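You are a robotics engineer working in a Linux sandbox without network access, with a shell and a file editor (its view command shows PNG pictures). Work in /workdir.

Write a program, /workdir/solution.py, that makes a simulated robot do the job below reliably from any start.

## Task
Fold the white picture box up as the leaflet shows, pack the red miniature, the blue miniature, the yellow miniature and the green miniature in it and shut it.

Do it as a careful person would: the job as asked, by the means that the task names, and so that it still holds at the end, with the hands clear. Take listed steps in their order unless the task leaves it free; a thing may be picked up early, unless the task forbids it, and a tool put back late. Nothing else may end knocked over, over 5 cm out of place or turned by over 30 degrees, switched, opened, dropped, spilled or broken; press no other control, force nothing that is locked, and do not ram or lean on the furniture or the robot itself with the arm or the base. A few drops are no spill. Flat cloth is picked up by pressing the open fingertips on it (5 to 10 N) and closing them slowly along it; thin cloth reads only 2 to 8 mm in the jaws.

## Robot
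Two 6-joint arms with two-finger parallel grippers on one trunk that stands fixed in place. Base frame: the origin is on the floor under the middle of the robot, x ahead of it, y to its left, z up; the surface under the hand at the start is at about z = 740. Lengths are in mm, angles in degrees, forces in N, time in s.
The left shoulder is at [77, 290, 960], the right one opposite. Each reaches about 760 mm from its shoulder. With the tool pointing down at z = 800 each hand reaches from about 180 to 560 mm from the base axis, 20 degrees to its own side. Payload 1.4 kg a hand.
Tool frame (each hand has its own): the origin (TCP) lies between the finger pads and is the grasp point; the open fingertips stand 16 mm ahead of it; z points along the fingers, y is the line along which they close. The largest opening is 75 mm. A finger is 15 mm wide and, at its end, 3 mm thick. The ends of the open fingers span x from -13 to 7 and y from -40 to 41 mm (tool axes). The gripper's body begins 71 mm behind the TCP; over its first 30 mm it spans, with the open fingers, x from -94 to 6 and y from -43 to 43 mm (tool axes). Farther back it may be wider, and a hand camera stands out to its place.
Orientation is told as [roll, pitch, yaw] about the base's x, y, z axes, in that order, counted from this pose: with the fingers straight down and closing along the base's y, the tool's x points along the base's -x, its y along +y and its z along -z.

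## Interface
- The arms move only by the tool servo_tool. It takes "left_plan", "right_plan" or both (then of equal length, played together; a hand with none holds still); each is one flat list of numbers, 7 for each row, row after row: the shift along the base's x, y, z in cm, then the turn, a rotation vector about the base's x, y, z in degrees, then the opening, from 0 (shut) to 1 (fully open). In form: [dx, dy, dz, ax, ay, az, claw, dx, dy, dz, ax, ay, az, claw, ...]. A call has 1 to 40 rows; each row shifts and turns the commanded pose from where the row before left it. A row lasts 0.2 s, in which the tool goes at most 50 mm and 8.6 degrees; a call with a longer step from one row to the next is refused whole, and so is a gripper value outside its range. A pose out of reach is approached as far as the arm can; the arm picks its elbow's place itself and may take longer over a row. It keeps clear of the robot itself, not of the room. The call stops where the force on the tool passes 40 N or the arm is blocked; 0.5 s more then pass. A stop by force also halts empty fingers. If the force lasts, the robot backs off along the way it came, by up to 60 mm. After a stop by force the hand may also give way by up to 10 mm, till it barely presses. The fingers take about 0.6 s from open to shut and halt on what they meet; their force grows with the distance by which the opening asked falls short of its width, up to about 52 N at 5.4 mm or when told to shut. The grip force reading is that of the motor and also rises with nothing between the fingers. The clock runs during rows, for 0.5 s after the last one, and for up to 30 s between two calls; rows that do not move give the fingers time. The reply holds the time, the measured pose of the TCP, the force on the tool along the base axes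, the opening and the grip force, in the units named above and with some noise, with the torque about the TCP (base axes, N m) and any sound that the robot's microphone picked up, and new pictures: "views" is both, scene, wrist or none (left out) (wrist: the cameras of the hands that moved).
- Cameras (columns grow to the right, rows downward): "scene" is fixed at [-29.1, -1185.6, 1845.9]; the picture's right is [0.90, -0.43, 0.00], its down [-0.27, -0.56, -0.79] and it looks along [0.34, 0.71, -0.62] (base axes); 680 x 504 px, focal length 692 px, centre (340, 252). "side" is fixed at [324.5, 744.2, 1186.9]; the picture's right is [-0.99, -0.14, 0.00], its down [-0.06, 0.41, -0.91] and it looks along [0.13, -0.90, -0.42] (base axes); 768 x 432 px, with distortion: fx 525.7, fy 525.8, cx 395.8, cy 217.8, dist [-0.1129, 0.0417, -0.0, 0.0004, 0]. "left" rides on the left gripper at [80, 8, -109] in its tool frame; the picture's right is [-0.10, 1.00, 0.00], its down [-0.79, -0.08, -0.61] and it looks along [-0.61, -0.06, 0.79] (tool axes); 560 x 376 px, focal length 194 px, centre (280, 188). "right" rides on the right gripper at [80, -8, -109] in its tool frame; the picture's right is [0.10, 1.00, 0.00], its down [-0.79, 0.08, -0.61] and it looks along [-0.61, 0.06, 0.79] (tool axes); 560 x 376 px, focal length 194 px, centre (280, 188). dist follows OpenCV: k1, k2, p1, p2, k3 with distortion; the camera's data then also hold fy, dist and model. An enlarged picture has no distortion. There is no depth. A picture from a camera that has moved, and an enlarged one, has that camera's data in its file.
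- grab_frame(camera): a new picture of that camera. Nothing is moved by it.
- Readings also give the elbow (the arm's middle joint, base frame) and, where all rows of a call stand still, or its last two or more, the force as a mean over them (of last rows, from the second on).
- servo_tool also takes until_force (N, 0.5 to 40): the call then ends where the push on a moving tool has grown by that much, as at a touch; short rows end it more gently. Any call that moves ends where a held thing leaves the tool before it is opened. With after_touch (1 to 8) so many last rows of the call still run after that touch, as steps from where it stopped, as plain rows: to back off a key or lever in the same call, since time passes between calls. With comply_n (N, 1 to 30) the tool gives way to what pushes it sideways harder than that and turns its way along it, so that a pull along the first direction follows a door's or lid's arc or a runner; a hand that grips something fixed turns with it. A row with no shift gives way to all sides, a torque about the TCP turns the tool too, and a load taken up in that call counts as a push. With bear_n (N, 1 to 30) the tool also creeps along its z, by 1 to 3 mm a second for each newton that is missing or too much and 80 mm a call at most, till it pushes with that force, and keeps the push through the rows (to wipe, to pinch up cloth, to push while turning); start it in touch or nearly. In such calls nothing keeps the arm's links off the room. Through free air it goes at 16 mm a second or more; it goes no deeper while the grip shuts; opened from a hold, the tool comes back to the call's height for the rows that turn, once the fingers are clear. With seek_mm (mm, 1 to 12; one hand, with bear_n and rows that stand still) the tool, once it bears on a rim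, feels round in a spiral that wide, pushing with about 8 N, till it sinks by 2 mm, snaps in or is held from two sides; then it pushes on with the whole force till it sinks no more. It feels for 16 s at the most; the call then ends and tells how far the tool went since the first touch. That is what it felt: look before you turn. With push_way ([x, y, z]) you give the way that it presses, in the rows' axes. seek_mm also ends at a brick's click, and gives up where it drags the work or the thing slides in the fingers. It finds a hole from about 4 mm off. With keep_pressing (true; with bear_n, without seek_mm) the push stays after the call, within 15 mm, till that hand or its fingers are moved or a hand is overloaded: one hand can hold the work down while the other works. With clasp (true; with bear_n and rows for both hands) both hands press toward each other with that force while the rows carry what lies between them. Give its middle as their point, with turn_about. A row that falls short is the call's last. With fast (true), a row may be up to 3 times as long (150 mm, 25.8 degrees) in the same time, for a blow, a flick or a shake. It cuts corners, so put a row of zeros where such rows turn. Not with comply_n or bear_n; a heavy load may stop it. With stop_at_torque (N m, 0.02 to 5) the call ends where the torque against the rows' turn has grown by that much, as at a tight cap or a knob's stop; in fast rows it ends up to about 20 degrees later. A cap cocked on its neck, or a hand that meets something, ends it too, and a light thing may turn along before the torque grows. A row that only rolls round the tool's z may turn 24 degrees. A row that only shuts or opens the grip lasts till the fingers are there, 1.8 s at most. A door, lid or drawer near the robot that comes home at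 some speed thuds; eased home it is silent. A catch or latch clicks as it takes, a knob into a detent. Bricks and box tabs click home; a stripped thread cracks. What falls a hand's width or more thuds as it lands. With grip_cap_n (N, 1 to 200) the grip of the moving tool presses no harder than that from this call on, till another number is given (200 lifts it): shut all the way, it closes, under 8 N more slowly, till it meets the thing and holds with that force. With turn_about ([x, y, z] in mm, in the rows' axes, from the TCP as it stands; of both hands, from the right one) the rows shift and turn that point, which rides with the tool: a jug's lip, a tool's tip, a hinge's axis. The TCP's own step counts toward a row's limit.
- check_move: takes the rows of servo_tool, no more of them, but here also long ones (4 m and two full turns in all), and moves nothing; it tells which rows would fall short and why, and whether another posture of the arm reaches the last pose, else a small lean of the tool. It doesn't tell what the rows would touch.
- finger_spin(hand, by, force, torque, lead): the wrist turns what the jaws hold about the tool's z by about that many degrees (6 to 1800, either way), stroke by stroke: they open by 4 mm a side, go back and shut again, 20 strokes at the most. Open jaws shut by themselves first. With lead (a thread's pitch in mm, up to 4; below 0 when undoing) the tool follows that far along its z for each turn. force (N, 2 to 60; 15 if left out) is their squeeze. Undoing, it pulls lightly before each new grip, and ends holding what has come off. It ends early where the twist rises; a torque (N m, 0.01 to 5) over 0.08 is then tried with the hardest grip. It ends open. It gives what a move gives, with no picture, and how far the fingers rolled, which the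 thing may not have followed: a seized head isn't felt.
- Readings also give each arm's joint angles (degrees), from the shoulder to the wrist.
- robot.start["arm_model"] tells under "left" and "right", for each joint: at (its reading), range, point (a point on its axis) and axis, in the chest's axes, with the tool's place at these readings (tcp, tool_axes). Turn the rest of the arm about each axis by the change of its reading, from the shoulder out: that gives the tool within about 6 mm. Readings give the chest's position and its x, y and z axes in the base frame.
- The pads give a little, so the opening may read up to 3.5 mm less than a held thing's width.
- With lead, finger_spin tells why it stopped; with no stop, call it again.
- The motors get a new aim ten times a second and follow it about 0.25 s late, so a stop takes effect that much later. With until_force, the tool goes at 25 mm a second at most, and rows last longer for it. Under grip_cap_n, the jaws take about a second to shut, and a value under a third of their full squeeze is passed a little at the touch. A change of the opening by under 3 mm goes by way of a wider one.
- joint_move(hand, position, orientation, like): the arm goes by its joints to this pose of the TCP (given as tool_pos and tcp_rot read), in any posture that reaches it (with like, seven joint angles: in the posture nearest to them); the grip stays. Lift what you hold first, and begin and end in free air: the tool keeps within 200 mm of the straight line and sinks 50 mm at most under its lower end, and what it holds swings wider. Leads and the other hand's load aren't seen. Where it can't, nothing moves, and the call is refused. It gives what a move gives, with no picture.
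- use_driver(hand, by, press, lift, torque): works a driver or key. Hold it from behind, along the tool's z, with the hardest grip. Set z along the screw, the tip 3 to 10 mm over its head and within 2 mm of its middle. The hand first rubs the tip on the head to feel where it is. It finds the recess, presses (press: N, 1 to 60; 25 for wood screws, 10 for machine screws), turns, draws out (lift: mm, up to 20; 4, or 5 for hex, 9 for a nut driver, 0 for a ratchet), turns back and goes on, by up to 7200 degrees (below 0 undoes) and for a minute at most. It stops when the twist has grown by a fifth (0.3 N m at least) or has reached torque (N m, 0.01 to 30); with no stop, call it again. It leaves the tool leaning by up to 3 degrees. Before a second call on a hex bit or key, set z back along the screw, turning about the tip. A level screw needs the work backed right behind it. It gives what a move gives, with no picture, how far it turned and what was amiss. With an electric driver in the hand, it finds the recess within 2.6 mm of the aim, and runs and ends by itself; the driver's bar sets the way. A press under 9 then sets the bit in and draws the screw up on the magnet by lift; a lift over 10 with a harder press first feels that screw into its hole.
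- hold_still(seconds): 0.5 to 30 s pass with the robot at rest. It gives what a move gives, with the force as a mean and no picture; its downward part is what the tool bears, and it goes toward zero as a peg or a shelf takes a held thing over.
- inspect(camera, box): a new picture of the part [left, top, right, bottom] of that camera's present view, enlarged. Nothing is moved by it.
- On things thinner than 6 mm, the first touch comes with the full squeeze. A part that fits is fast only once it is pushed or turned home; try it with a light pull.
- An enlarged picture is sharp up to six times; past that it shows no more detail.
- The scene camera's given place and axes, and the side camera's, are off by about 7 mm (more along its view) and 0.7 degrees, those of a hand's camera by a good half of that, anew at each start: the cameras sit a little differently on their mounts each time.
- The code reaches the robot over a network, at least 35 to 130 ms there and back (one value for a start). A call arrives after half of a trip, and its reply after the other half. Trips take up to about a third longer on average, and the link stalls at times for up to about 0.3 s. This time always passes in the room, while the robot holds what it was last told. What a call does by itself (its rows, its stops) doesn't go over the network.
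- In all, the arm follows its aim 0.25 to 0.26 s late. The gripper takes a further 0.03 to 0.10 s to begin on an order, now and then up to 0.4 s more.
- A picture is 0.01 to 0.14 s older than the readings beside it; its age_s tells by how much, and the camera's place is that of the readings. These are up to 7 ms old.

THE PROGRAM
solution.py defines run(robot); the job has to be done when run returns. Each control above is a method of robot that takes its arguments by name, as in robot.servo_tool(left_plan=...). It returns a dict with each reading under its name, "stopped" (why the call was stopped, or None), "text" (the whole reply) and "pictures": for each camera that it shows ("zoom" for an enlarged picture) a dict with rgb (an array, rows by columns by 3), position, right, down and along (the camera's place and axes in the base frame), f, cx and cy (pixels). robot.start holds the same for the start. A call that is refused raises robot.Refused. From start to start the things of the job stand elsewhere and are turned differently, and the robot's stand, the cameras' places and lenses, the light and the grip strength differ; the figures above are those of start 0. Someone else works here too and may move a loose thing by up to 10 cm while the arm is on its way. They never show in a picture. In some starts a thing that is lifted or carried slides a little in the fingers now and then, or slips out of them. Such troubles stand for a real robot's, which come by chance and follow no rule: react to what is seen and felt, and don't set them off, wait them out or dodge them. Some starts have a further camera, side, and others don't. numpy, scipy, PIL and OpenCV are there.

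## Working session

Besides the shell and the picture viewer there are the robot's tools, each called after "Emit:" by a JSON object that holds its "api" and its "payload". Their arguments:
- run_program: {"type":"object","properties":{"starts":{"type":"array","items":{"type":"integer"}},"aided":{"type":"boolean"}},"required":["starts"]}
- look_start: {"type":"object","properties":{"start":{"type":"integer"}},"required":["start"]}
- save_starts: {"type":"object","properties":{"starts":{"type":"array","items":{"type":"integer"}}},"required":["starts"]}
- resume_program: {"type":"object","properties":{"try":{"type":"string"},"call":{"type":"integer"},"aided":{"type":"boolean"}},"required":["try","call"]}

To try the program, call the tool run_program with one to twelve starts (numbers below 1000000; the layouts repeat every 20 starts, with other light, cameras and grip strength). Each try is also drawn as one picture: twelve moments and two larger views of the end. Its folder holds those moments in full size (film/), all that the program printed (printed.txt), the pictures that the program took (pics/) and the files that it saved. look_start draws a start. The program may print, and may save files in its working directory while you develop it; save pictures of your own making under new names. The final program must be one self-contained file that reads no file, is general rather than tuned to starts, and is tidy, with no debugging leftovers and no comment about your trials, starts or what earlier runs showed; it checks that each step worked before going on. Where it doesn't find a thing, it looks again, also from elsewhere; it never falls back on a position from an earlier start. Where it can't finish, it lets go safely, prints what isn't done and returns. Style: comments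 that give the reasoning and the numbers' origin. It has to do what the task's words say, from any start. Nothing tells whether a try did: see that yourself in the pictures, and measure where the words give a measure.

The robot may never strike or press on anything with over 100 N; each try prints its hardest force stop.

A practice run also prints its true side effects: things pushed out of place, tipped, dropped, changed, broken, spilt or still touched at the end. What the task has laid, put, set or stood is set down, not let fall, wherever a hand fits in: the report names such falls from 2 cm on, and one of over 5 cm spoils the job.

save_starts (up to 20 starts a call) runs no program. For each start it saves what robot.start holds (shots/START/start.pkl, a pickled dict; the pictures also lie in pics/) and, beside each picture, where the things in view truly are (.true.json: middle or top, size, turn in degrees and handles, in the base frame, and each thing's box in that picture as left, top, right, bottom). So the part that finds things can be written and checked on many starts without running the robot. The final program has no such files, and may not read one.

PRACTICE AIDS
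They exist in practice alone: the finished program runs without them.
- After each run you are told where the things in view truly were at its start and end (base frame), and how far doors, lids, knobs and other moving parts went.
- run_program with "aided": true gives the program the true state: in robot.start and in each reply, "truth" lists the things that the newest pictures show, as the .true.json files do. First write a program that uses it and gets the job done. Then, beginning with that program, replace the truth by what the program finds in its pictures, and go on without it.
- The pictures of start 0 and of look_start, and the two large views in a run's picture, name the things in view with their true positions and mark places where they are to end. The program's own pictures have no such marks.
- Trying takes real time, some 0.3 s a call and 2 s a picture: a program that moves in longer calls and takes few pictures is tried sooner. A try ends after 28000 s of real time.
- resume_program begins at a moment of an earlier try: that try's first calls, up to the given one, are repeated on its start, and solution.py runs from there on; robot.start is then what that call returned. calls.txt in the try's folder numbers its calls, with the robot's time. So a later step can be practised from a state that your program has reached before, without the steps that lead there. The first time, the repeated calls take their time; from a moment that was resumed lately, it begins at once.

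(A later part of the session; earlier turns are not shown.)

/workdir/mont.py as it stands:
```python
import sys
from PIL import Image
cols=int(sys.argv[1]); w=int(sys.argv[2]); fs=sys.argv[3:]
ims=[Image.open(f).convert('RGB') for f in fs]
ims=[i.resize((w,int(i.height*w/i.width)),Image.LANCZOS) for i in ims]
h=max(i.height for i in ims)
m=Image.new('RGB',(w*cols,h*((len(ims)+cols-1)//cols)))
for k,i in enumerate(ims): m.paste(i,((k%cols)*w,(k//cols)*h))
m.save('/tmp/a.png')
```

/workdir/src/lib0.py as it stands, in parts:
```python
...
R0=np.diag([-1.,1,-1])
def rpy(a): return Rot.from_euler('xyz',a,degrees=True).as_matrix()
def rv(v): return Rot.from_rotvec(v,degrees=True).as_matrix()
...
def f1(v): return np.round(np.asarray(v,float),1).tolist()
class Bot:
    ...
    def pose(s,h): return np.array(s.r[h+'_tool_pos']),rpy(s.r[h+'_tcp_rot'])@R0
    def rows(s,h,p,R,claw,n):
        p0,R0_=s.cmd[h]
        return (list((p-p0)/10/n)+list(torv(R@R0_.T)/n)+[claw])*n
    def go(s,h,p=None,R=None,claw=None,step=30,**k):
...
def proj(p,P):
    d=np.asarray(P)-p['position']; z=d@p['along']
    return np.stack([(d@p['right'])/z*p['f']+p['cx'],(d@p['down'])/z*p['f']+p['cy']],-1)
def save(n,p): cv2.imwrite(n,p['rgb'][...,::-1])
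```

Emit:
{"api": "run_program", "payload": {"starts": [0], "aided": true}}

```text
start 0: the program ran to its end; ended at 10 s after 12 calls; force stops 0; side effects: none; picture: runs/005_start0/film.png
truly, at the start (base frame, mm): white picture box middle [405.0, 65.0, 741.0], turned -173.0 degrees; red miniature middle [628.0, -98.0, 754.0], turned 94.0 degrees; white picture box inside top [406.0, 64.0, 743.0], turned -173.0 degrees; blue miniature middle [626.0, -16.0, 754.0], turned 89.0 degrees; yellow miniature middle [624.0, 66.0, 754.0], turned 92.0 degrees; green miniature middle [622.0, 148.0, 754.0], turned 88.0 degrees; white picture box right front ear middle [281.0, 168.0, 741.0], turned to 0.0 degrees (shut 90.0, open 0.0); white picture box right side middle [295.0, 52.0, 741.0], turned to 0.0 degrees (shut 90.0, open 0.0); white picture box front wall middle [391.0, 181.0, 741.0], turned to -0.0 degrees (shut 90.0, open 0.0); white picture box wall top middle [388.0, 204.0, 741.0], turned to 0.0 degrees (shut 90.0, open 0.0); white picture box inner wall middle [386.0, 226.0, 741.0], turned to 0.0 degrees (shut 90.0, open 0.0); white picture box right back ear middle [310.0, -63.0, 741.0], turned to 0.0 degrees (shut 90.0, open 0.0); white picture box right lid wing middle [332.0, -175.0, 741.0], turned to 0.0 degrees (shut 90.0, open 0.0); white picture box back wall middle [420.0, -50.0, 741.0], turned to -0.0 degrees (shut 90.0, open 0.0); white picture box left front ear middle [501.0, 196.0, 741.0], turned to 0.0 degrees (shut 90.0, open 0.0); white picture box left side middle [516.0, 79.0, 741.0], turned to 0.0 degrees (shut 90.0, open 0.0)
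truly, at the end (base frame, mm): white picture box middle [405.0, 65.0, 741.0], turned -173.0 degrees; red miniature middle [628.0, -98.0, 754.0], turned 94.0 degrees; white picture box inside top [406.0, 64.0, 743.0], turned -173.0 degrees; blue miniature middle [626.0, -16.0, 754.0], turned 89.0 degrees; yellow miniature middle [624.0, 66.0, 754.0], turned 92.0 degrees; green miniature middle [622.0, 148.0, 754.0], turned 88.0 degrees; white picture box inner wall middle [386.0, 226.0, 741.0], turned to 0.0 degrees (shut 90.0, open 0.0); white picture box wall top middle [388.0, 204.0, 741.0], turned to 0.0 degrees (shut 90.0, open 0.0); white picture box front wall middle [391.0, 181.0, 741.0], turned to -0.0 degrees (shut 90.0, open 0.0); white picture box right front ear middle [281.0, 168.0, 741.0], turned to 0.0 degrees (shut 90.0, open 0.0); white picture box left front ear middle [501.0, 196.0, 741.0], turned to 0.0 degrees (shut 90.0, open 0.0); white picture box right side middle [295.0, 52.0, 741.0], turned to 0.0 degrees (shut 90.0, open 0.0); white picture box left side middle [516.0, 79.0, 741.0], turned to 0.0 degrees (shut 90.0, open 0.0); white picture box lid flap middle [446.0, -266.0, 741.0], turned to 0.0 degrees (shut 90.0, open 0.0); white picture box right lid wing middle [332.0, -175.0, 741.0], turned to 0.0 degrees (shut 90.0, open 0.0); white picture box lid middle [433.0, -160.0, 741.0], turned to 0.0 degrees (shut 90.0, open 0.0)
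truly, parts that move: white picture box right front ear turns from 90 (shut) to 0 (open) degrees: 0 at the start, 0 to 0 on the way, 0 at the end; white picture box right side turns from 90 (shut) to 0 (open) degrees: 0 at the start, 0 to 0 on the way, 0 at the end; white picture box front wall turns from 90 (shut) to 0 (open) degrees: -0 at the start, -0 to -0 on the way, -0 at the end; white picture box wall top turns from 90 (shut) to 0 (open) degrees: 0 at the start, 0 to 0 on the way, 0 at the end; white picture box inner wall turns from 90 (shut) to 0 (open) degrees: 0 at the start, 0 to 0 on the way, 0 at the end; white picture box right back ear turns from 90 (shut) to 0 (open) degrees: 0 at the start, 0 to 0 on the way, 0 at the end; white picture box right lid wing turns from 90 (shut) to 0 (open) degrees: 0 at the start, 0 to 0 on the way, 0 at the end; white picture box back wall turns from 90 (shut) to 0 (open) degrees: -0 at the start, -0 to -0 on the way, -0 at the end
right 2.4 pos [296.6, -349.7, 999.5] err [-3.4, 0.3, -0.5] [-0.4, 0.5, -0.1] F [-4.0, 1.7, -2.5] op 75.0 None
left 4.0 pos [377.4, 247.6, 960.2] err [-2.6, -2.4, 0.2] [-0.5, -0.3, 0.1] F [-8.3, 2.8, -3.0] op 75.0 None
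left 7.1 pos [381.6, 249.6, 958.3] err [1.6, -0.4, -1.7] [0.1, 0.5, -0.2] F [1.3, 0.8, 0.3] op 75.0 None
left 8.4 pos [381.0, 250.1, 958.1] err [1.0, 0.1, -1.9] [0.0, 0.3, -0.1] F [3.2, -0.8, 1.2] op 0.0 None
left 9.6 pos [381.6, 252.1, 958.4] err [1.6, 2.1, -1.6] [-0.5, 70.7, -158.7] F [3.8, -1.2, 0.7] op 22.0 None
```

```bash
cd /workdir; cat > /tmp/r.py <<'EOF'
import pickle,numpy as np,cv2,glob
out=pickle.load(open(sorted(glob.glob('runs/*/z.pkl'))[-1],'rb'))
# resample on a plane through the tool, with 10mm grid
def view(p,pose,ax,rng,S,off=(0,0,0)):
    a=np.arange(rng[0],rng[1],1/S); z=np.arange(rng[2],rng[3],1/S)
    A,Z=np.meshgrid(a,z)
    T=np.zeros(A.shape+(3,)); T[...,ax]=A; T[...,2]=Z
    P=pose[0]+(T+off)@pose[1].T
    d=P-p['position']; zz=d@p['along']
    u=(d@p['right'])/zz*p['f']+p['cx']; v=(d@p['down'])/zz*p['f']+p['cy']
    w=cv2.remap((255*(p['rgb']/255)**.5).astype('u1'),u.astype('f4'),v.astype('f4'),cv2.INTER_CUBIC)
    for x in range(int(np.ceil(rng[0]/20)*20),rng[1],20):
        cv2.line(w,(int((x-rng[0])*S),0),(int((x-rng[0])*S),8),(255,0,0),1); cv2.putText(w,str(x),(int((x-rng[0])*S)-8,20),0,.35,(255,255,0))
        for y in range(int(np.ceil(rng[2]/20)*20),rng[3],20): cv2.circle(w,(int((x-rng[0])*S),int((y-rng[2])*S)),1,(255,0,0),-1)
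    for y in range(int(np.ceil(rng[2]/20)*20),rng[3],20): cv2.putText(w,str(y),(0,int((y-rng[2])*S)+4),0,.35,(255,255,0))
    return w[...,::-1]
r=[view(*out[0],0,(-130,110,-150,30),2.6),view(*out[2],1,(-120,120,-150,30),2.6),view(*out[4],1,(-120,120,-150,30),2.6)]
r2=[view(*out[1],0,(-60,36,-42,30),6.5),view(*out[3],1,(-48,48,-42,30),6.5),view(*out[5],1,(-48,48,-42,30),6.5)]
a=np.hstack(r);b=np.hstack(r2); w=min(a.shape[1],b.shape[1])
cv2.imwrite('/tmp/a.png',np.vstack([a[:,:w],b[:,:w]]))
EOF
python3 /tmp/r.py
```

```text
(no output)
```

View /tmp/a.png

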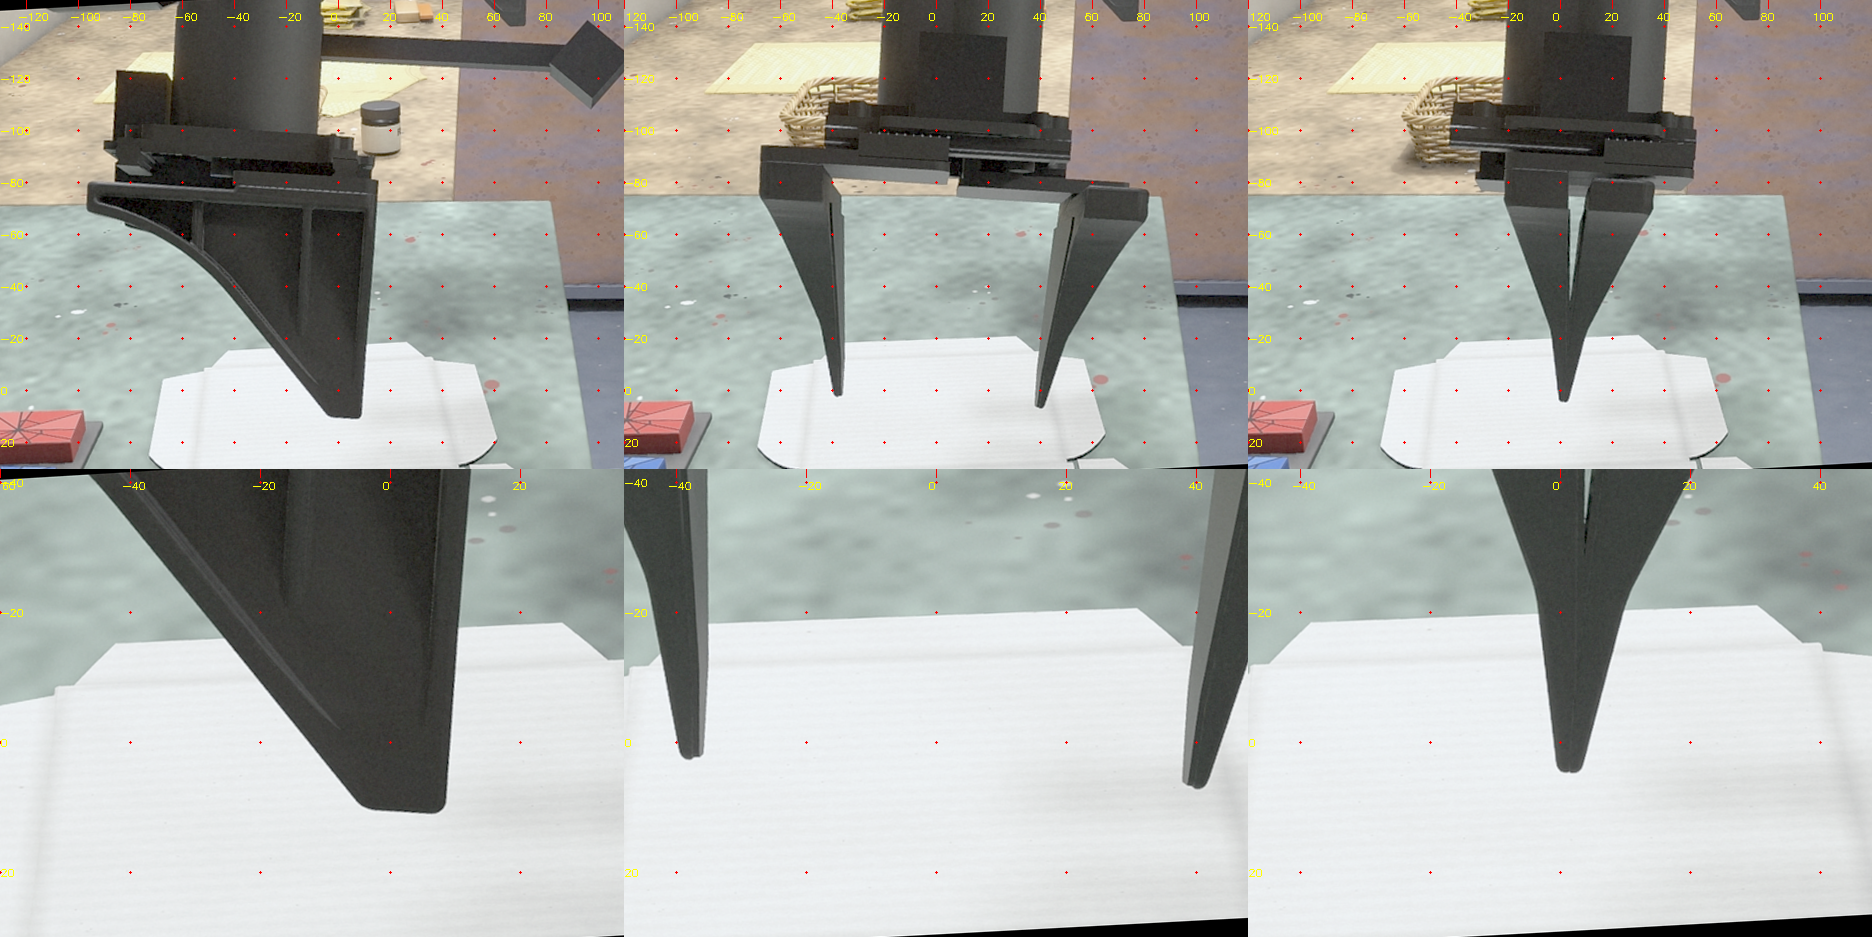

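```bash
cd /workdir
cat >> src/lib0.py <<'EOF'
def tr(r): return {t['name'].replace('white picture box','').strip():t for t in r.get('truth',[])}
def angs(r):
    t=tr(r)
    return {k:v['now'] for k,v in t.items() if 'now' in v and abs(v['now'])>.5},(t['']['centre'],t['']['yaw'],t['']['tilt']) if '' in t else None
def zoom(b,name,P,cam='side',w=90):
    c=b.robot.start['pictures'][cam] if cam in b.robot.start['pictures'] and cam in('side','scene') else None
    u=proj(c,P)
    r=b.robot.inspect(camera=cam,box=[int(u[0]-w),int(u[1]-w*.6),int(u[0]+w),int(u[1]+w*.6)])
    save(name+'.png',r['pictures']['zoom']); print(name,angs(r)); return r
EOF
cat > src/e.py <<'EOF'
def run(robot):
    b=Bot(robot)
    B=rv([0,0,7]); o=np.array([405,65,740.])
    W=lambda x,y,z:o+B@[x,y,z]
    def tip(h,x,y,z,R,**k): return b.go(h,W(x,y,z)-R@[0,0,16],R,**k)
    Rr=B@R0
    tip('left',145,50,120,B@rv([0,-10,0])@R0,claw=0)
    tip('right',-20,-70,30,Rr,claw=0)
    for z in [15,10,6,2,-2,-6,-10,-14]: tip('right',-20,-70,z,Rr)
    Rl=B@rv([0,15,0])@R0
    for z in [30,15,10,6,2,-2,-6]: tip('left',155,50,z,Rl)
    zoom(b,'z0',W(110,50,10),w=64)
EOF
cat src/lib0.py src/e.py > solution.py
```

```text
(no output)
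```

Emit:
{"api": "run_program", "payload": {"starts": [0], "aided": true}}

```text
start 0: the program ran to its end; ended at 17 s after 18 calls; force stops 0; side effects: flat box is still touched; picture: runs/006_start0/film.png
truly, at the start (base frame, mm): white picture box middle [405.0, 65.0, 741.0], turned -173.0 degrees; red miniature middle [628.0, -98.0, 754.0], turned 94.0 degrees; white picture box inside top [406.0, 64.0, 743.0], turned -173.0 degrees; blue miniature middle [626.0, -16.0, 754.0], turned 89.0 degrees; yellow miniature middle [624.0, 66.0, 754.0], turned 92.0 degrees; green miniature middle [622.0, 148.0, 754.0], turned 88.0 degrees; white picture box right front ear middle [281.0, 168.0, 741.0], turned to 0.0 degrees (shut 90.0, open 0.0); white picture box right side middle [295.0, 52.0, 741.0], turned to 0.0 degrees (shut 90.0, open 0.0); white picture box front wall middle [391.0, 181.0, 741.0], turned to -0.0 degrees (shut 90.0, open 0.0); white picture box wall top middle [388.0, 204.0, 741.0], turned to 0.0 degrees (shut 90.0, open 0.0); white picture box inner wall middle [386.0, 226.0, 741.0], turned to 0.0 degrees (shut 90.0, open 0.0); white picture box right back ear middle [310.0, -63.0, 741.0], turned to 0.0 degrees (shut 90.0, open 0.0); white picture box right lid wing middle [332.0, -175.0, 741.0], turned to 0.0 degrees (shut 90.0, open 0.0); white picture box back wall middle [420.0, -50.0, 741.0], turned to -0.0 degrees (shut 90.0, open 0.0); white picture box left front ear middle [501.0, 196.0, 741.0], turned to 0.0 degrees (shut 90.0, open 0.0); white picture box left side middle [516.0, 79.0, 741.0], turned to 0.0 degrees (shut 90.0, open 0.0)
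truly, at the end (base frame, mm): white picture box middle [405.0, 65.0, 741.0], turned -173.0 degrees; red miniature middle [628.0, -98.0, 754.0], turned 94.0 degrees; white picture box inside top [406.0, 64.0, 743.0], turned -173.0 degrees; blue miniature middle [626.0, -16.0, 754.0], turned 89.0 degrees; yellow miniature middle [624.0, 66.0, 754.0], turned 92.0 degrees; green miniature middle [622.0, 148.0, 754.0], turned 88.0 degrees; white picture box back wall middle [420.0, -50.0, 741.0], turned to 0.0 degrees (shut 90.0, open 0.0); white picture box right back ear middle [310.0, -63.0, 741.0], turned to 0.0 degrees (shut 90.0, open 0.0); white picture box right side middle [295.0, 52.0, 741.0], turned to 0.0 degrees (shut 90.0, open 0.0); white picture box left side middle [516.0, 79.0, 741.0], turned to 0.0 degrees (shut 90.0, open 0.0); white picture box left front ear middle [501.0, 196.0, 742.0], turned to -0.0 degrees (shut 90.0, open 0.0); white picture box left back ear middle [530.0, -36.0, 741.0], turned to 0.0 degrees (shut 90.0, open 0.0); white picture box lid middle [433.0, -160.0, 742.0], turned to -0.0 degrees (shut 90.0, open 0.0); drying board middle [625.0, 25.0, 743.0], turned 91.0 degrees; white picture box right lid wing middle [332.0, -175.0, 741.0], turned to 0.0 degrees (shut 90.0, open 0.0); white picture box front wall middle [391.0, 181.0, 742.0], turned to -0.0 degrees (shut 90.0, open 0.0)
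truly, parts that move: white picture box right front ear turns from 90 (shut) to 0 (open) degrees: 0 at the start, 0 to 0 on the way, 0 at the end; white picture box right side turns from 90 (shut) to 0 (open) degrees: 0 at the start, 0 to 0 on the way, 0 at the end; white picture box front wall turns from 90 (shut) to 0 (open) degrees: -0 at the start, -0 to -0 on the way, -0 at the end; white picture box wall top turns from 90 (shut) to 0 (open) degrees: 0 at the start, 0 to 0 on the way, -0 at the end; white picture box inner wall turns from 90 (shut) to 0 (open) degrees: 0 at the start, 0 to 0 on the way, 0 at the end; white picture box right back ear turns from 90 (shut) to 0 (open) degrees: 0 at the start, 0 to 0 on the way, 0 at the end; white picture box right lid wing turns from 90 (shut) to 0 (open) degrees: 0 at the start, 0 to 0 on the way, 0 at the end; white picture box back wall turns from 90 (shut) to 0 (open) degrees: -0 at the start, -0 to -0 on the way, 0 at the end
left 2.4 pos [535.4, 129.8, 876.5] err [-4.7, -2.2, 0.7] [0.0, 0.6, 0.0] F [-4.9, 0.8, -0.8] op 0.0 None
right 5.0 pos [390.4, -7.5, 789.6] err [-3.3, -0.6, 3.6] [0.1, 0.2, -0.1] F [-9.1, -5.9, 0.9] op 0.0 None
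right 5.7 pos [393.8, -4.5, 777.2] err [0.1, 2.4, 6.2] [0.4, -0.3, -0.1] F [2.0, 1.8, 0.6] op 0.0 None
right 6.5 pos [394.8, -4.0, 773.5] err [1.1, 2.9, 7.5] [0.6, -0.5, -0.1] F [0.1, 0.8, 2.2] op 0.0 None
right 7.2 pos [394.3, -4.5, 767.9] err [0.6, 2.4, 5.9] [0.4, -0.2, -0.1] F [-1.1, -0.2, 1.5] op 0.0 None
right 8.0 pos [395.5, -3.9, 765.0] err [1.8, 3.0, 7.0] [0.7, -0.5, -0.1] F [-0.3, 0.3, 0.9] op 0.0 None
right 8.8 pos [395.3, -3.8, 760.7] err [1.6, 3.1, 6.7] [0.5, -0.3, -0.1] F [0.1, -0.3, 0.8] op 0.0 None
right 9.5 pos [395.5, -3.2, 760.1] err [1.8, 3.7, 10.1] [0.6, -0.4, -0.1] F [0.9, 2.3, 2.7] op 0.0 None
right 10.3 pos [395.6, -3.3, 759.8] err [1.9, 3.6, 13.8] [0.6, -0.4, -0.1] F [1.0, 0.7, 5.0] op 0.0 None
right 11.1 pos [395.1, -3.4, 759.6] err [1.4, 3.5, 17.6] [0.6, -0.4, -0.1] F [0.1, 0.2, 5.8] op 0.0 None
left 11.8 pos [536.3, 130.8, 863.6] err [-20.6, -3.2, 78.1] [3.3, -23.1, -0.0] F [5.6, -2.3, -1.5] op 0.0 None
left 12.6 pos [541.5, 129.4, 860.5] err [-15.4, -4.6, 90.0] [2.6, -25.3, 0.1] F [3.3, -1.6, 1.0] op 0.0 None
left 13.4 pos [538.4, 130.6, 858.1] err [-18.5, -3.4, 92.6] [2.9, -24.7, 0.1] F [-15.2, 5.3, -0.8] op 0.0 None
left 14.1 pos [533.9, 131.9, 850.0] err [-23.0, -2.1, 88.5] [3.2, -23.7, -0.0] F [-10.8, 2.4, -1.8] op 0.0 None
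left 14.9 pos [538.3, 130.6, 851.5] err [-18.6, -3.4, 94.0] [2.9, -24.7, 0.1] F [-6.5, 2.4, 0.2] op 0.0 None
left 15.7 pos [540.6, 130.0, 851.4] err [-16.3, -4.0, 97.9] [2.6, -25.4, 0.1] F [-1.1, 0.5, 2.0] op 0.0 None
left 16.4 pos [541.1, 129.9, 847.6] err [-15.8, -4.1, 98.1] [2.6, -25.4, 0.1] F [-7.3, 1.0, 1.0] op 0.0 None
z0 ({}, ([405.0, 65.0, 741.0], -173.0, 0))
```

View /workdir/runs/006_start0/film.png

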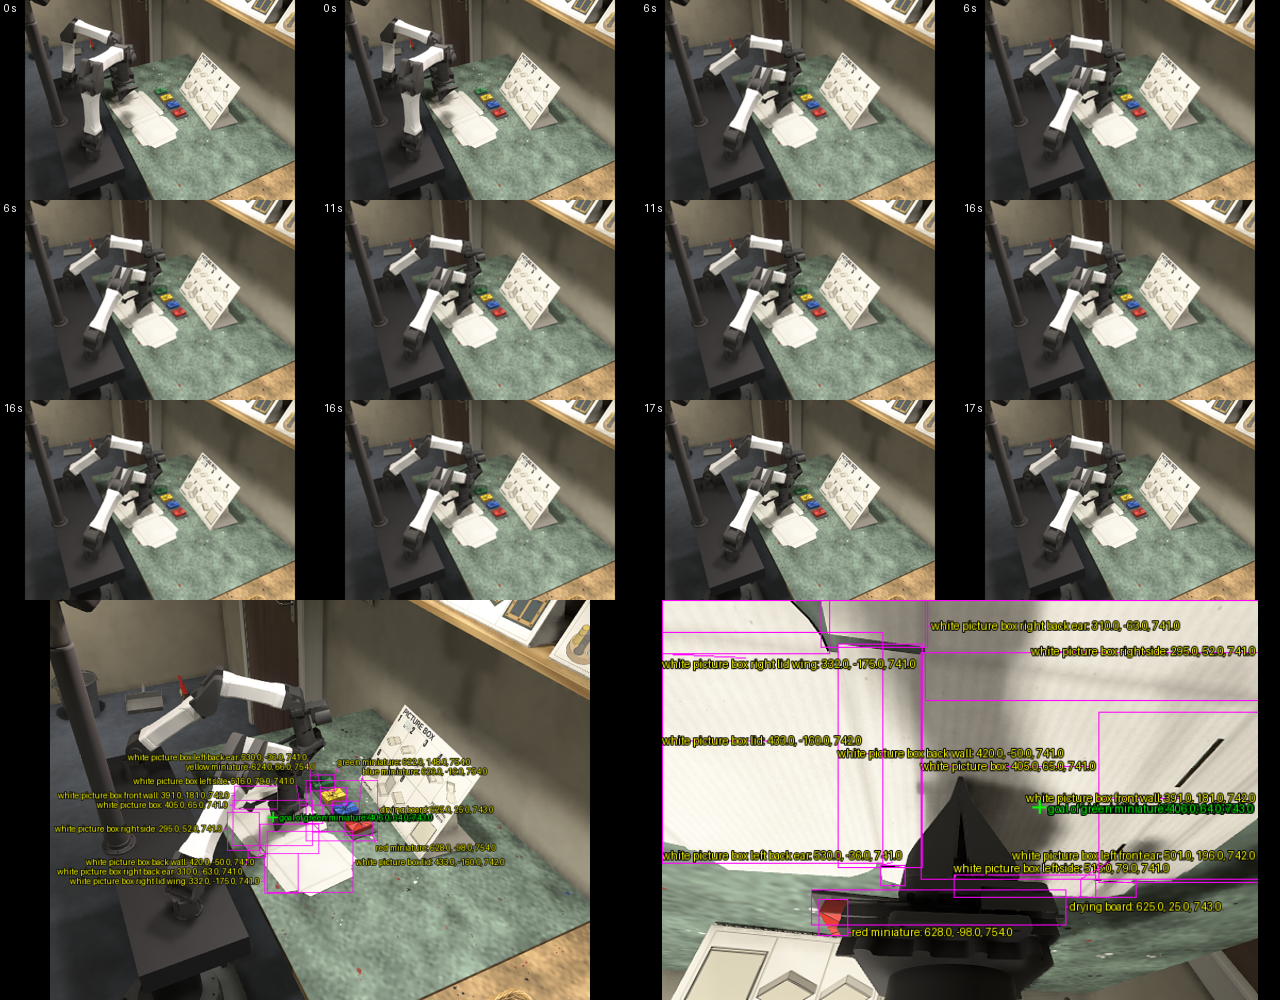

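```bash
cd /workdir; cat >> src/lib0.py <<'EOF'
J6=[0,1,3,4,5,6]
class Kin:
    def __init__(s,start,h):
        m=start['arm_model'][h]; o=np.array([0,0,960.])
        s.at=np.array(m['at'])[J6]; s.pt=np.array(m['point'])[J6]+o
        a=np.array(m['axis'])[J6]; s.ax=a/np.linalg.norm(a,axis=1)[:,None]
        s.lim=np.array(m['range'])[J6]; s.tcp=np.array(m['tcp'])+o
        s.R=Rot.from_matrix(np.array(m['tool_axes']).T).as_matrix()
    def fk(s,q,full=False):
        R=np.eye(3); t=np.zeros(3); A=[];P=[];Fr=[]
        for i in range(6):
            A.append(R@s.ax[i]); P.append(R@s.pt[i]+t)
            Ri=cv2.Rodrigues(s.ax[i]*np.radians(q[i]-s.at[i]))[0]
            t=t+R@(s.pt[i]-Ri@s.pt[i]); R=R@Ri; Fr.append((R,t))
        p=R@s.tcp+t; A=np.array(A);P=np.array(P)
        J=np.vstack([np.cross(A,p-P).T,A.T])
        return (p,R@s.R,J,P,A) if full else (p,R@s.R)
    def ik(s,p,R,q=None):
        q=np.array(s.at if q is None else q,float)
        for i in range(40):
            pp,RR,J,_,_=s.fk(q,True)
            e=np.r_[p-pp,cv2.Rodrigues(R@RR.T)[0].ravel()*200]
            if np.abs(e).max()<.02: break
            J=J*np.r_[1,1,1,200,200,200][:,None]
            d=np.degrees(np.linalg.solve(J.T@J+25*np.eye(6),J.T@e))
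            q=q+d*min(1,25/np.abs(d).max())
        return q,np.abs(e).max()
def jq(r,h): return np.array(r[h+'_joint angles'])[J6]
EOF
cat > src/e.py <<'EOF'
def run(robot):
    b=Bot(robot)
    B=rv([0,0,7]); o=np.array([405,65,740.])
    W=lambda x,y,z:o+B@[x,y,z]
    def tip(h,x,y,z,R,**k): return b.go(h,W(x,y,z)-R@[0,0,16],R,**k)
    def chk(h,x,y,z,R):
        t=robot.check_move(**{h+'_plan':[float(v) for v in b.rows(h,W(x,y,z)-R@[0,0,16],R,0,1)]})['text']
        print((x,y,z),f1(Rot.from_matrix(R@R0).as_euler('xyz',degrees=True)),t)
    tip('left',145,150,120,B@R0,claw=0)
    chk('left',155,50,0,B@rv([0,15,0])@R0)
    tip('right',-20,-70,10,B@R0,claw=0)
    for y in (50,80,110,140): chk('left',155,y,0,B@rv([0,15,0])@R0)
    for y in (20,50,80,110,140): chk('left',-20,y,0,B@R0)
    for y in (-10,20,50): chk('left',-20,y,0,B@rv([-30,0,0])@R0)
    tip('left',0,250,120,B@R0)
    tip('right',0,-200,120,B@R0)
    rng=np.random.default_rng(0); log=[]
    for i in range(60):
        h='left' if i%2 else 'right'; sg=1 if h=='left' else -1
        if i%10<2:
            c={h:(np.array([rng.uniform(300,480),sg*rng.uniform(130,250),rng.uniform(830,880)]),rv(rng.normal(size=3)*[12,12,25])@R0)}
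            p,R=c[h]
        else:
            p,R=b.cmd[h]; sc=rng.choice([2,5,12]); p=p+rng.normal(size=3)*sc; R=rv(rng.normal(size=3)*sc*.2)@R
        b.show=lambda h:None
        b.go(h,p,R); r=dict(b.r)
        log.append((h,p,R,r))
    pickle.dump((robot.start['arm_model'],log),open('z.pkl','wb'))
EOF
cat src/lib0.py src/e.py > solution.py
```

```text
(no output)
```

Emit:
{"api": "run_program", "payload": {"starts": [0], "aided": true}}

```text
start 0: the program ran to its end; ended at 68 s after 77 calls; force stops 0; side effects: none; picture: runs/007_start0/film.png
truly, at the start (base frame, mm): white picture box middle [405.0, 65.0, 741.0], turned -173.0 degrees; red miniature middle [628.0, -98.0, 754.0], turned 94.0 degrees; white picture box inside top [406.0, 64.0, 743.0], turned -173.0 degrees; blue miniature middle [626.0, -16.0, 754.0], turned 89.0 degrees; yellow miniature middle [624.0, 66.0, 754.0], turned 92.0 degrees; green miniature middle [622.0, 148.0, 754.0], turned 88.0 degrees; white picture box right front ear middle [281.0, 168.0, 741.0], turned to 0.0 degrees (shut 90.0, open 0.0); white picture box right side middle [295.0, 52.0, 741.0], turned to 0.0 degrees (shut 90.0, open 0.0); white picture box front wall middle [391.0, 181.0, 741.0], turned to -0.0 degrees (shut 90.0, open 0.0); white picture box wall top middle [388.0, 204.0, 741.0], turned to 0.0 degrees (shut 90.0, open 0.0); white picture box inner wall middle [386.0, 226.0, 741.0], turned to 0.0 degrees (shut 90.0, open 0.0); white picture box right back ear middle [310.0, -63.0, 741.0], turned to 0.0 degrees (shut 90.0, open 0.0); white picture box right lid wing middle [332.0, -175.0, 741.0], turned to 0.0 degrees (shut 90.0, open 0.0); white picture box back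 wall middle [420.0, -50.0, 741.0], turned to -0.0 degrees (shut 90.0, open 0.0); white picture box left front ear middle [501.0, 196.0, 741.0], turned to 0.0 degrees (shut 90.0, open 0.0); white picture box left side middle [516.0, 79.0, 741.0], turned to 0.0 degrees (shut 90.0, open 0.0)
truly, at the end (base frame, mm): white picture box middle [405.0, 65.0, 741.0], turned -173.0 degrees; red miniature middle [628.0, -98.0, 754.0], turned 94.0 degrees; white picture box inside top [406.0, 64.0, 743.0], turned -173.0 degrees; blue miniature middle [626.0, -16.0, 754.0], turned 89.0 degrees; yellow miniature middle [624.0, 66.0, 754.0], turned 92.0 degrees; green miniature middle [622.0, 148.0, 754.0], turned 88.0 degrees; white picture box lid middle [433.0, -160.0, 741.0], turned to 0.0 degrees (shut 90.0, open 0.0); white picture box right front ear middle [281.0, 168.0, 741.0], turned to 0.0 degrees (shut 90.0, open 0.0); white picture box right lid wing middle [332.0, -175.0, 741.0], turned to 0.0 degrees (shut 90.0, open 0.0); white picture box left lid wing middle [535.0, -150.0, 741.0], turned to 0.0 degrees (shut 90.0, open 0.0); white picture box lid flap middle [446.0, -266.0, 741.0], turned to 0.0 degrees (shut 90.0, open 0.0); white picture box back wall middle [420.0, -50.0, 741.0], turned to -0.0 degrees (shut 90.0, open 0.0); white picture box right side middle [295.0, 52.0, 741.0], turned to 0.0 degrees (shut 90.0, open 0.0); white picture box front wall middle [391.0, 181.0, 741.0], turned to -0.0 degrees (shut 90.0, open 0.0); white picture box wall top middle [388.0, 204.0, 741.0], turned to 0.0 degrees (shut 90.0, open 0.0); white picture box right back ear middle [310.0, -63.0, 741.0], turned to 0.0 degrees (shut 90.0, open 0.0)
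truly, parts that move: white picture box right front ear turns from 90 (shut) to 0 (open) degrees: 0 at the start, 0 to 0 on the way, 0 at the end; white picture box right side turns from 90 (shut) to 0 (open) degrees: 0 at the start, 0 to 0 on the way, 0 at the end; white picture box front wall turns from 90 (shut) to 0 (open) degrees: -0 at the start, -0 to -0 on the way, -0 at the end; white picture box wall top turns from 90 (shut) to 0 (open) degrees: 0 at the start, 0 to 0 on the way, 0 at the end; white picture box inner wall turns from 90 (shut) to 0 (open) degrees: 0 at the start, 0 to 0 on the way, 0 at the end; white picture box right back ear turns from 90 (shut) to 0 (open) degrees: 0 at the start, 0 to 0 on the way, 0 at the end; white picture box right lid wing turns from 90 (shut) to 0 (open) degrees: 0 at the start, 0 to 0 on the way, 0 at the end; white picture box back wall turns from 90 (shut) to 0 (open) degrees: -0 at the start, -0 to -0 on the way, -0 at the end
t 4 at its end (1 is at the shoulder); short by 147.0 mm and 14.0 degrees; no clear posture reaches the last pose from here; it does with the tool turned by [4.0, -30.0, 0.0] degrees about the base axes)
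right 5.0 pos [391.0, -6.3, 769.5] err [-2.7, 0.6, 3.5] [0.2, 0.0, 0.0] F [-8.5, -5.4, 1.2] op 0.0 None
(155, 50, 0) [0.0, 15.0, 7.0] left hand would fall short: row 1 (row 1: joint 4 at its end (1 is at the shoulder); short by 147.0 mm and 14.0 degrees; no clear posture reaches the last pose from here; it does with the tool turned by [4.0, -30.0, 0.0] degrees about the base axes)
(155, 80, 0) [0.0, 15.0, 7.0] left hand would fall short: row 1 (row 1: joint 4 at its end (1 is at the shoulder); short by 128.0 mm and 14.0 degrees; no clear posture reaches the last pose from here; it does with the tool turned by [4.0, -30.0, 0.0] degrees about the base axes)
(155, 110, 0) [0.0, 15.0, 7.0] left hand would fall short: row 1 (row 1: joint 4 at its end (1 is at the shoulder); short by 117.0 mm and 14.0 degrees; no clear posture reaches the last pose from here; it does with the tool turned by [2.0, -15.0, 0.0] degrees about the base axes)
(155, 140, 0) [0.0, 15.0, 7.0] left hand would fall short: row 1 (row 1: joint 4 at its end (1 is at the shoulder); short by 111.0 mm and 14.0 degrees; no clear posture reaches the last pose from here; it does with the tool turned by [2.0, -15.0, 0.0] degrees about the base axes)
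(-20, 20, 0) [0.0, 0.0, 7.0] left hand would fall short: row 1 (row 1: the arm would meet the other arm; short by 65.0 mm and 0.0 degrees; no clear posture reaches the last pose from here; it does with the tool turned by [-30.0, -4.0, 0.0] degrees about the base axes)
(-20, 50, 0) [0.0, 0.0, 7.0] left hand would fall short: row 1 (row 1: the arm would meet the other arm; short by 38.0 mm and 0.0 degrees; no clear posture reaches the last pose from here; it does with the tool turned by [-15.0, -2.0, 0.0] degrees about the base axes)
(-20, 80, 0) [0.0, 0.0, 7.0] every row is in reach
(-20, 110, 0) [0.0, 0.0, 7.0] every row is in reach
(-20, 140, 0) [0.0, 0.0, 7.0] every row is in reach
(-20, -10, 0) [-30.0, 0.0, 7.0] every row is in reach
(-20, 20, 0) [-30.0, 0.0, 7.0] every row is in reach
(-20, 50, 0) [-30.0, 0.0, 7.0] every row is in reach
left 7.4 pos [368.5, 308.2, 873.9] err [-6.0, -4.9, -2.1] [0.3, -0.8, -0.2] F [2.8, -1.0, -0.5] op 0.0 None
right 9.2 pos [425.0, -132.5, 865.8] err [-4.4, 1.0, -10.2] [-0.4, 1.2, 0.0] F [-1.0, 0.7, -1.9] op 0.0 None
```

```bash
cd /workdir; cat > /tmp/r.py <<'EOF'
exec(open('src/lib0.py').read())
import matplotlib
EOF
python3 /tmp/r.py 2>&1 | tail -1
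cat > /tmp/r.py <<'EOF'
exec(open('src/lib0.py').read())
am,log=pickle.load(open('runs/007_start0/z.pkl','rb'))
K={h:Kin({'arm_model':am},h) for h in('left','right')}
k=K['left']
print('r from base axis; min forward tilt at tip z=740,780,850,950')
for r in range(250,760,50):
    o=[]
    for z in(740,780,850,950):
        best=None
        for t in range(-50,70,2):
            R=rv([0,-t,0])@R0; q,e=k.ik(np.array([60+r,300,z])-R@[0,0,16],R,[0,40,80,50,90,0])
            if e<.1 and (q>k.lim[:,0]).all() and (q<k.lim[:,1]).all(): best=t;break
        o.append(best)
    print(r,o)
last={}
np.set_printoptions(precision=2,suppress=True,linewidth=200)
for h,p,R,r in log[:44]:
    k=K[h]; q=jq(r,h); pm=np.array(r[h+'_tool_pos']);Rm=rpy(r[h+'_tcp_rot'])@R0
    qm,_=k.ik(pm,Rm,q); qc,_=k.ik(p,R,q)
    if h in last and h=='left':
        J=k.fk(qm,True)[2]; tau=J.T@np.r_[np.array(r[h+'_force'])/1000,r[h+'_wrist_torque']]
        print('dq',qm-last[h],'lag',qc-qm,'tau',tau,np.abs(qm-q).max().round(2))
    last[h]=qm
EOF
python3 /tmp/r.py
```

```text
ModuleNotFoundError: No module named 'matplotlib'
r from base axis; min forward tilt at tip z=740,780,850,950
250 [-48, -46, -38, -16]
300 [-38, -36, -28, -12]
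350 [-30, -26, -20, -6]
400 [-20, -18, -12, 0]
450 [-8, -8, -2, 8]
500 [2, 4, 8, 16]
550 [14, 16, 18, 26]
600 [26, 26, 30, 36]
650 [36, 38, 40, 46]
700 [50, 50, 52, 58]
750 [68, 66, 66, None]
dq [-0.27  0.93 -3.97  3.06 -1.52  1.64] lag [-0.93  3.04 -3.94  1.79 -0.38 -0.23] tau [ 0.57  0.54  2.02  1.36 -0.08 -0.07] 0.06
dq [-0.18 -0.03 -0.08  0.15  0.08 -0.09] lag [-0.96  2.27 -3.05  1.12 -0.11 -0.56] tau [ 0.5   0.03  0.67  0.54 -0.21  0.03] 0.11
dq [-1.14  0.13 -5.69  9.46  3.27 -0.53] lag [-0.68  2.32 -3.82  1.54  0.65 -0.6 ] tau [ 0.85  0.75  2.02  1.29 -0.29  0.1 ] 0.07
dq [-0.   -0.05 -0.1   0.26  0.08 -0.01] lag [-0.66  2.6  -3.71  1.72  0.04 -0.73] tau [ 0.33  0.48  0.93  0.51 -0.09  0.04] 0.07
dq [  5.58  28.85 -31.38  30.05   6.18 -33.1 ] lag [-0.05  3.84 -5.71  2.52  0.96 -0.44] tau [-0.02  1.09  2.73  2.1  -0.09  0.24] 0.15
dq [ 2.31  0.29 -0.4   2.17  0.49  0.54] lag [ 0.48  4.13 -6.33  4.02  0.73  0.27] tau [-0.16  0.89  2.6   2.07  0.06  0.05] 0.06
dq [-0.23  2.16 -0.26 -1.02 -3.25  0.12] lag [-0.08  4.56 -7.    3.84  0.09  0.04] tau [0.06 0.32 1.48 1.4  0.08 0.09] 0.07
dq [-0.02  0.37 -0.48  0.03 -0.43  0.12] lag [-0.02  4.56 -7.24  4.19  0.34  0.19] tau [ 0.26  0.06  0.25  0.24 -0.07  0.01] 0.11
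dq [ 0.12  0.02 -0.04 -0.68 -0.08  0.21] lag [ 0.12  3.99 -6.44  4.    0.09  0.23] tau [-0.26 -0.52 -1.01 -0.67  0.14 -0.09] 0.06
dq [  4.31 -39.75  57.45 -59.7   35.67  66.16] lag [-0.52  1.28 -2.49  1.59 -0.78  0.18] tau [ 0.45 -0.29 -1.59 -1.06 -0.25  0.13] 0.09
dq [ 0.34 -0.22  0.17 -0.08  0.09  0.42] lag [-0.66  1.22 -2.89  2.12 -1.03 -0.35] tau [-0.08  0.13 -1.09 -0.97 -0.1   0.17] 0.08
dq [-0.28  3.25 -4.98  4.81 -1.39 -0.03] lag [-0.95  2.76 -3.85  2.41 -1.52 -0.52] tau [-0.29  0.68  1.94  1.2   0.1  -0.17] 0.13
dq [-1.51  0.37 -0.26 -0.06 -2.63 -3.18] lag [-0.85  2.52 -3.83  2.02 -1.35 -0.4 ] tau [ 0.06  0.27  0.91  0.63  0.01 -0.01] 0.11
dq [-0.24 -0.08  0.36 -1.27  0.05 -0.6 ] lag [-1.02  1.48 -2.65  1.71 -1.63 -0.77] tau [ 0.73 -0.48 -1.98 -1.34 -0.3   0.25] 0.03
dq [ -0.27 -18.04  22.85  -9.78 -20.91  -7.  ] lag [-0.92  1.94 -2.19  0.9  -1.25 -0.85] tau [-0.17 -0.42 -1.16 -0.65  0.1   0.07] 0.11
dq [ 0.03  0.01 -0.06  0.1   0.1   0.03] lag [-0.95  2.93 -3.55  1.42 -1.46 -0.84] tau [-0.02  0.58  1.41  0.81  0.03 -0.06] 0.09
dq [-0.19  0.06 -0.08  0.02 -0.1  -0.27] lag [-1.32  2.13 -3.18  1.65 -1.71 -1.46] tau [ 0.27  0.37  0.59  0.24 -0.14  0.08] 0.08
dq [ 3.74 -0.12  0.16 -0.8   2.19  3.6 ] lag [-0.64  2.9  -2.59  1.21 -0.8  -0.58] tau [ 0.01 -0.26 -0.31 -0.05 -0.01 -0.11] 0.07
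dq [ 0.09 -0.01 -0.03  0.22  0.03  0.41] lag [-0.99  2.82 -3.08  1.8  -1.22 -0.76] tau [-0.21  0.09  0.65  0.44  0.13 -0.12] 0.1
dq [ 10.25  15.37 -16.82  19.11   7.48 -12.31] lag [-0.51  2.85 -3.66  2.25 -0.21 -1.19] tau [-0.47  0.55  1.61  0.97  0.16 -0.09] 0.06
dq [-1.97  2.24 -0.96  0.27 -4.   -1.41] lag [-0.95  2.95 -3.55  1.93 -0.54 -0.98] tau [-0.04  0.16  0.09  0.03  0.06  0.04] 0.08
```

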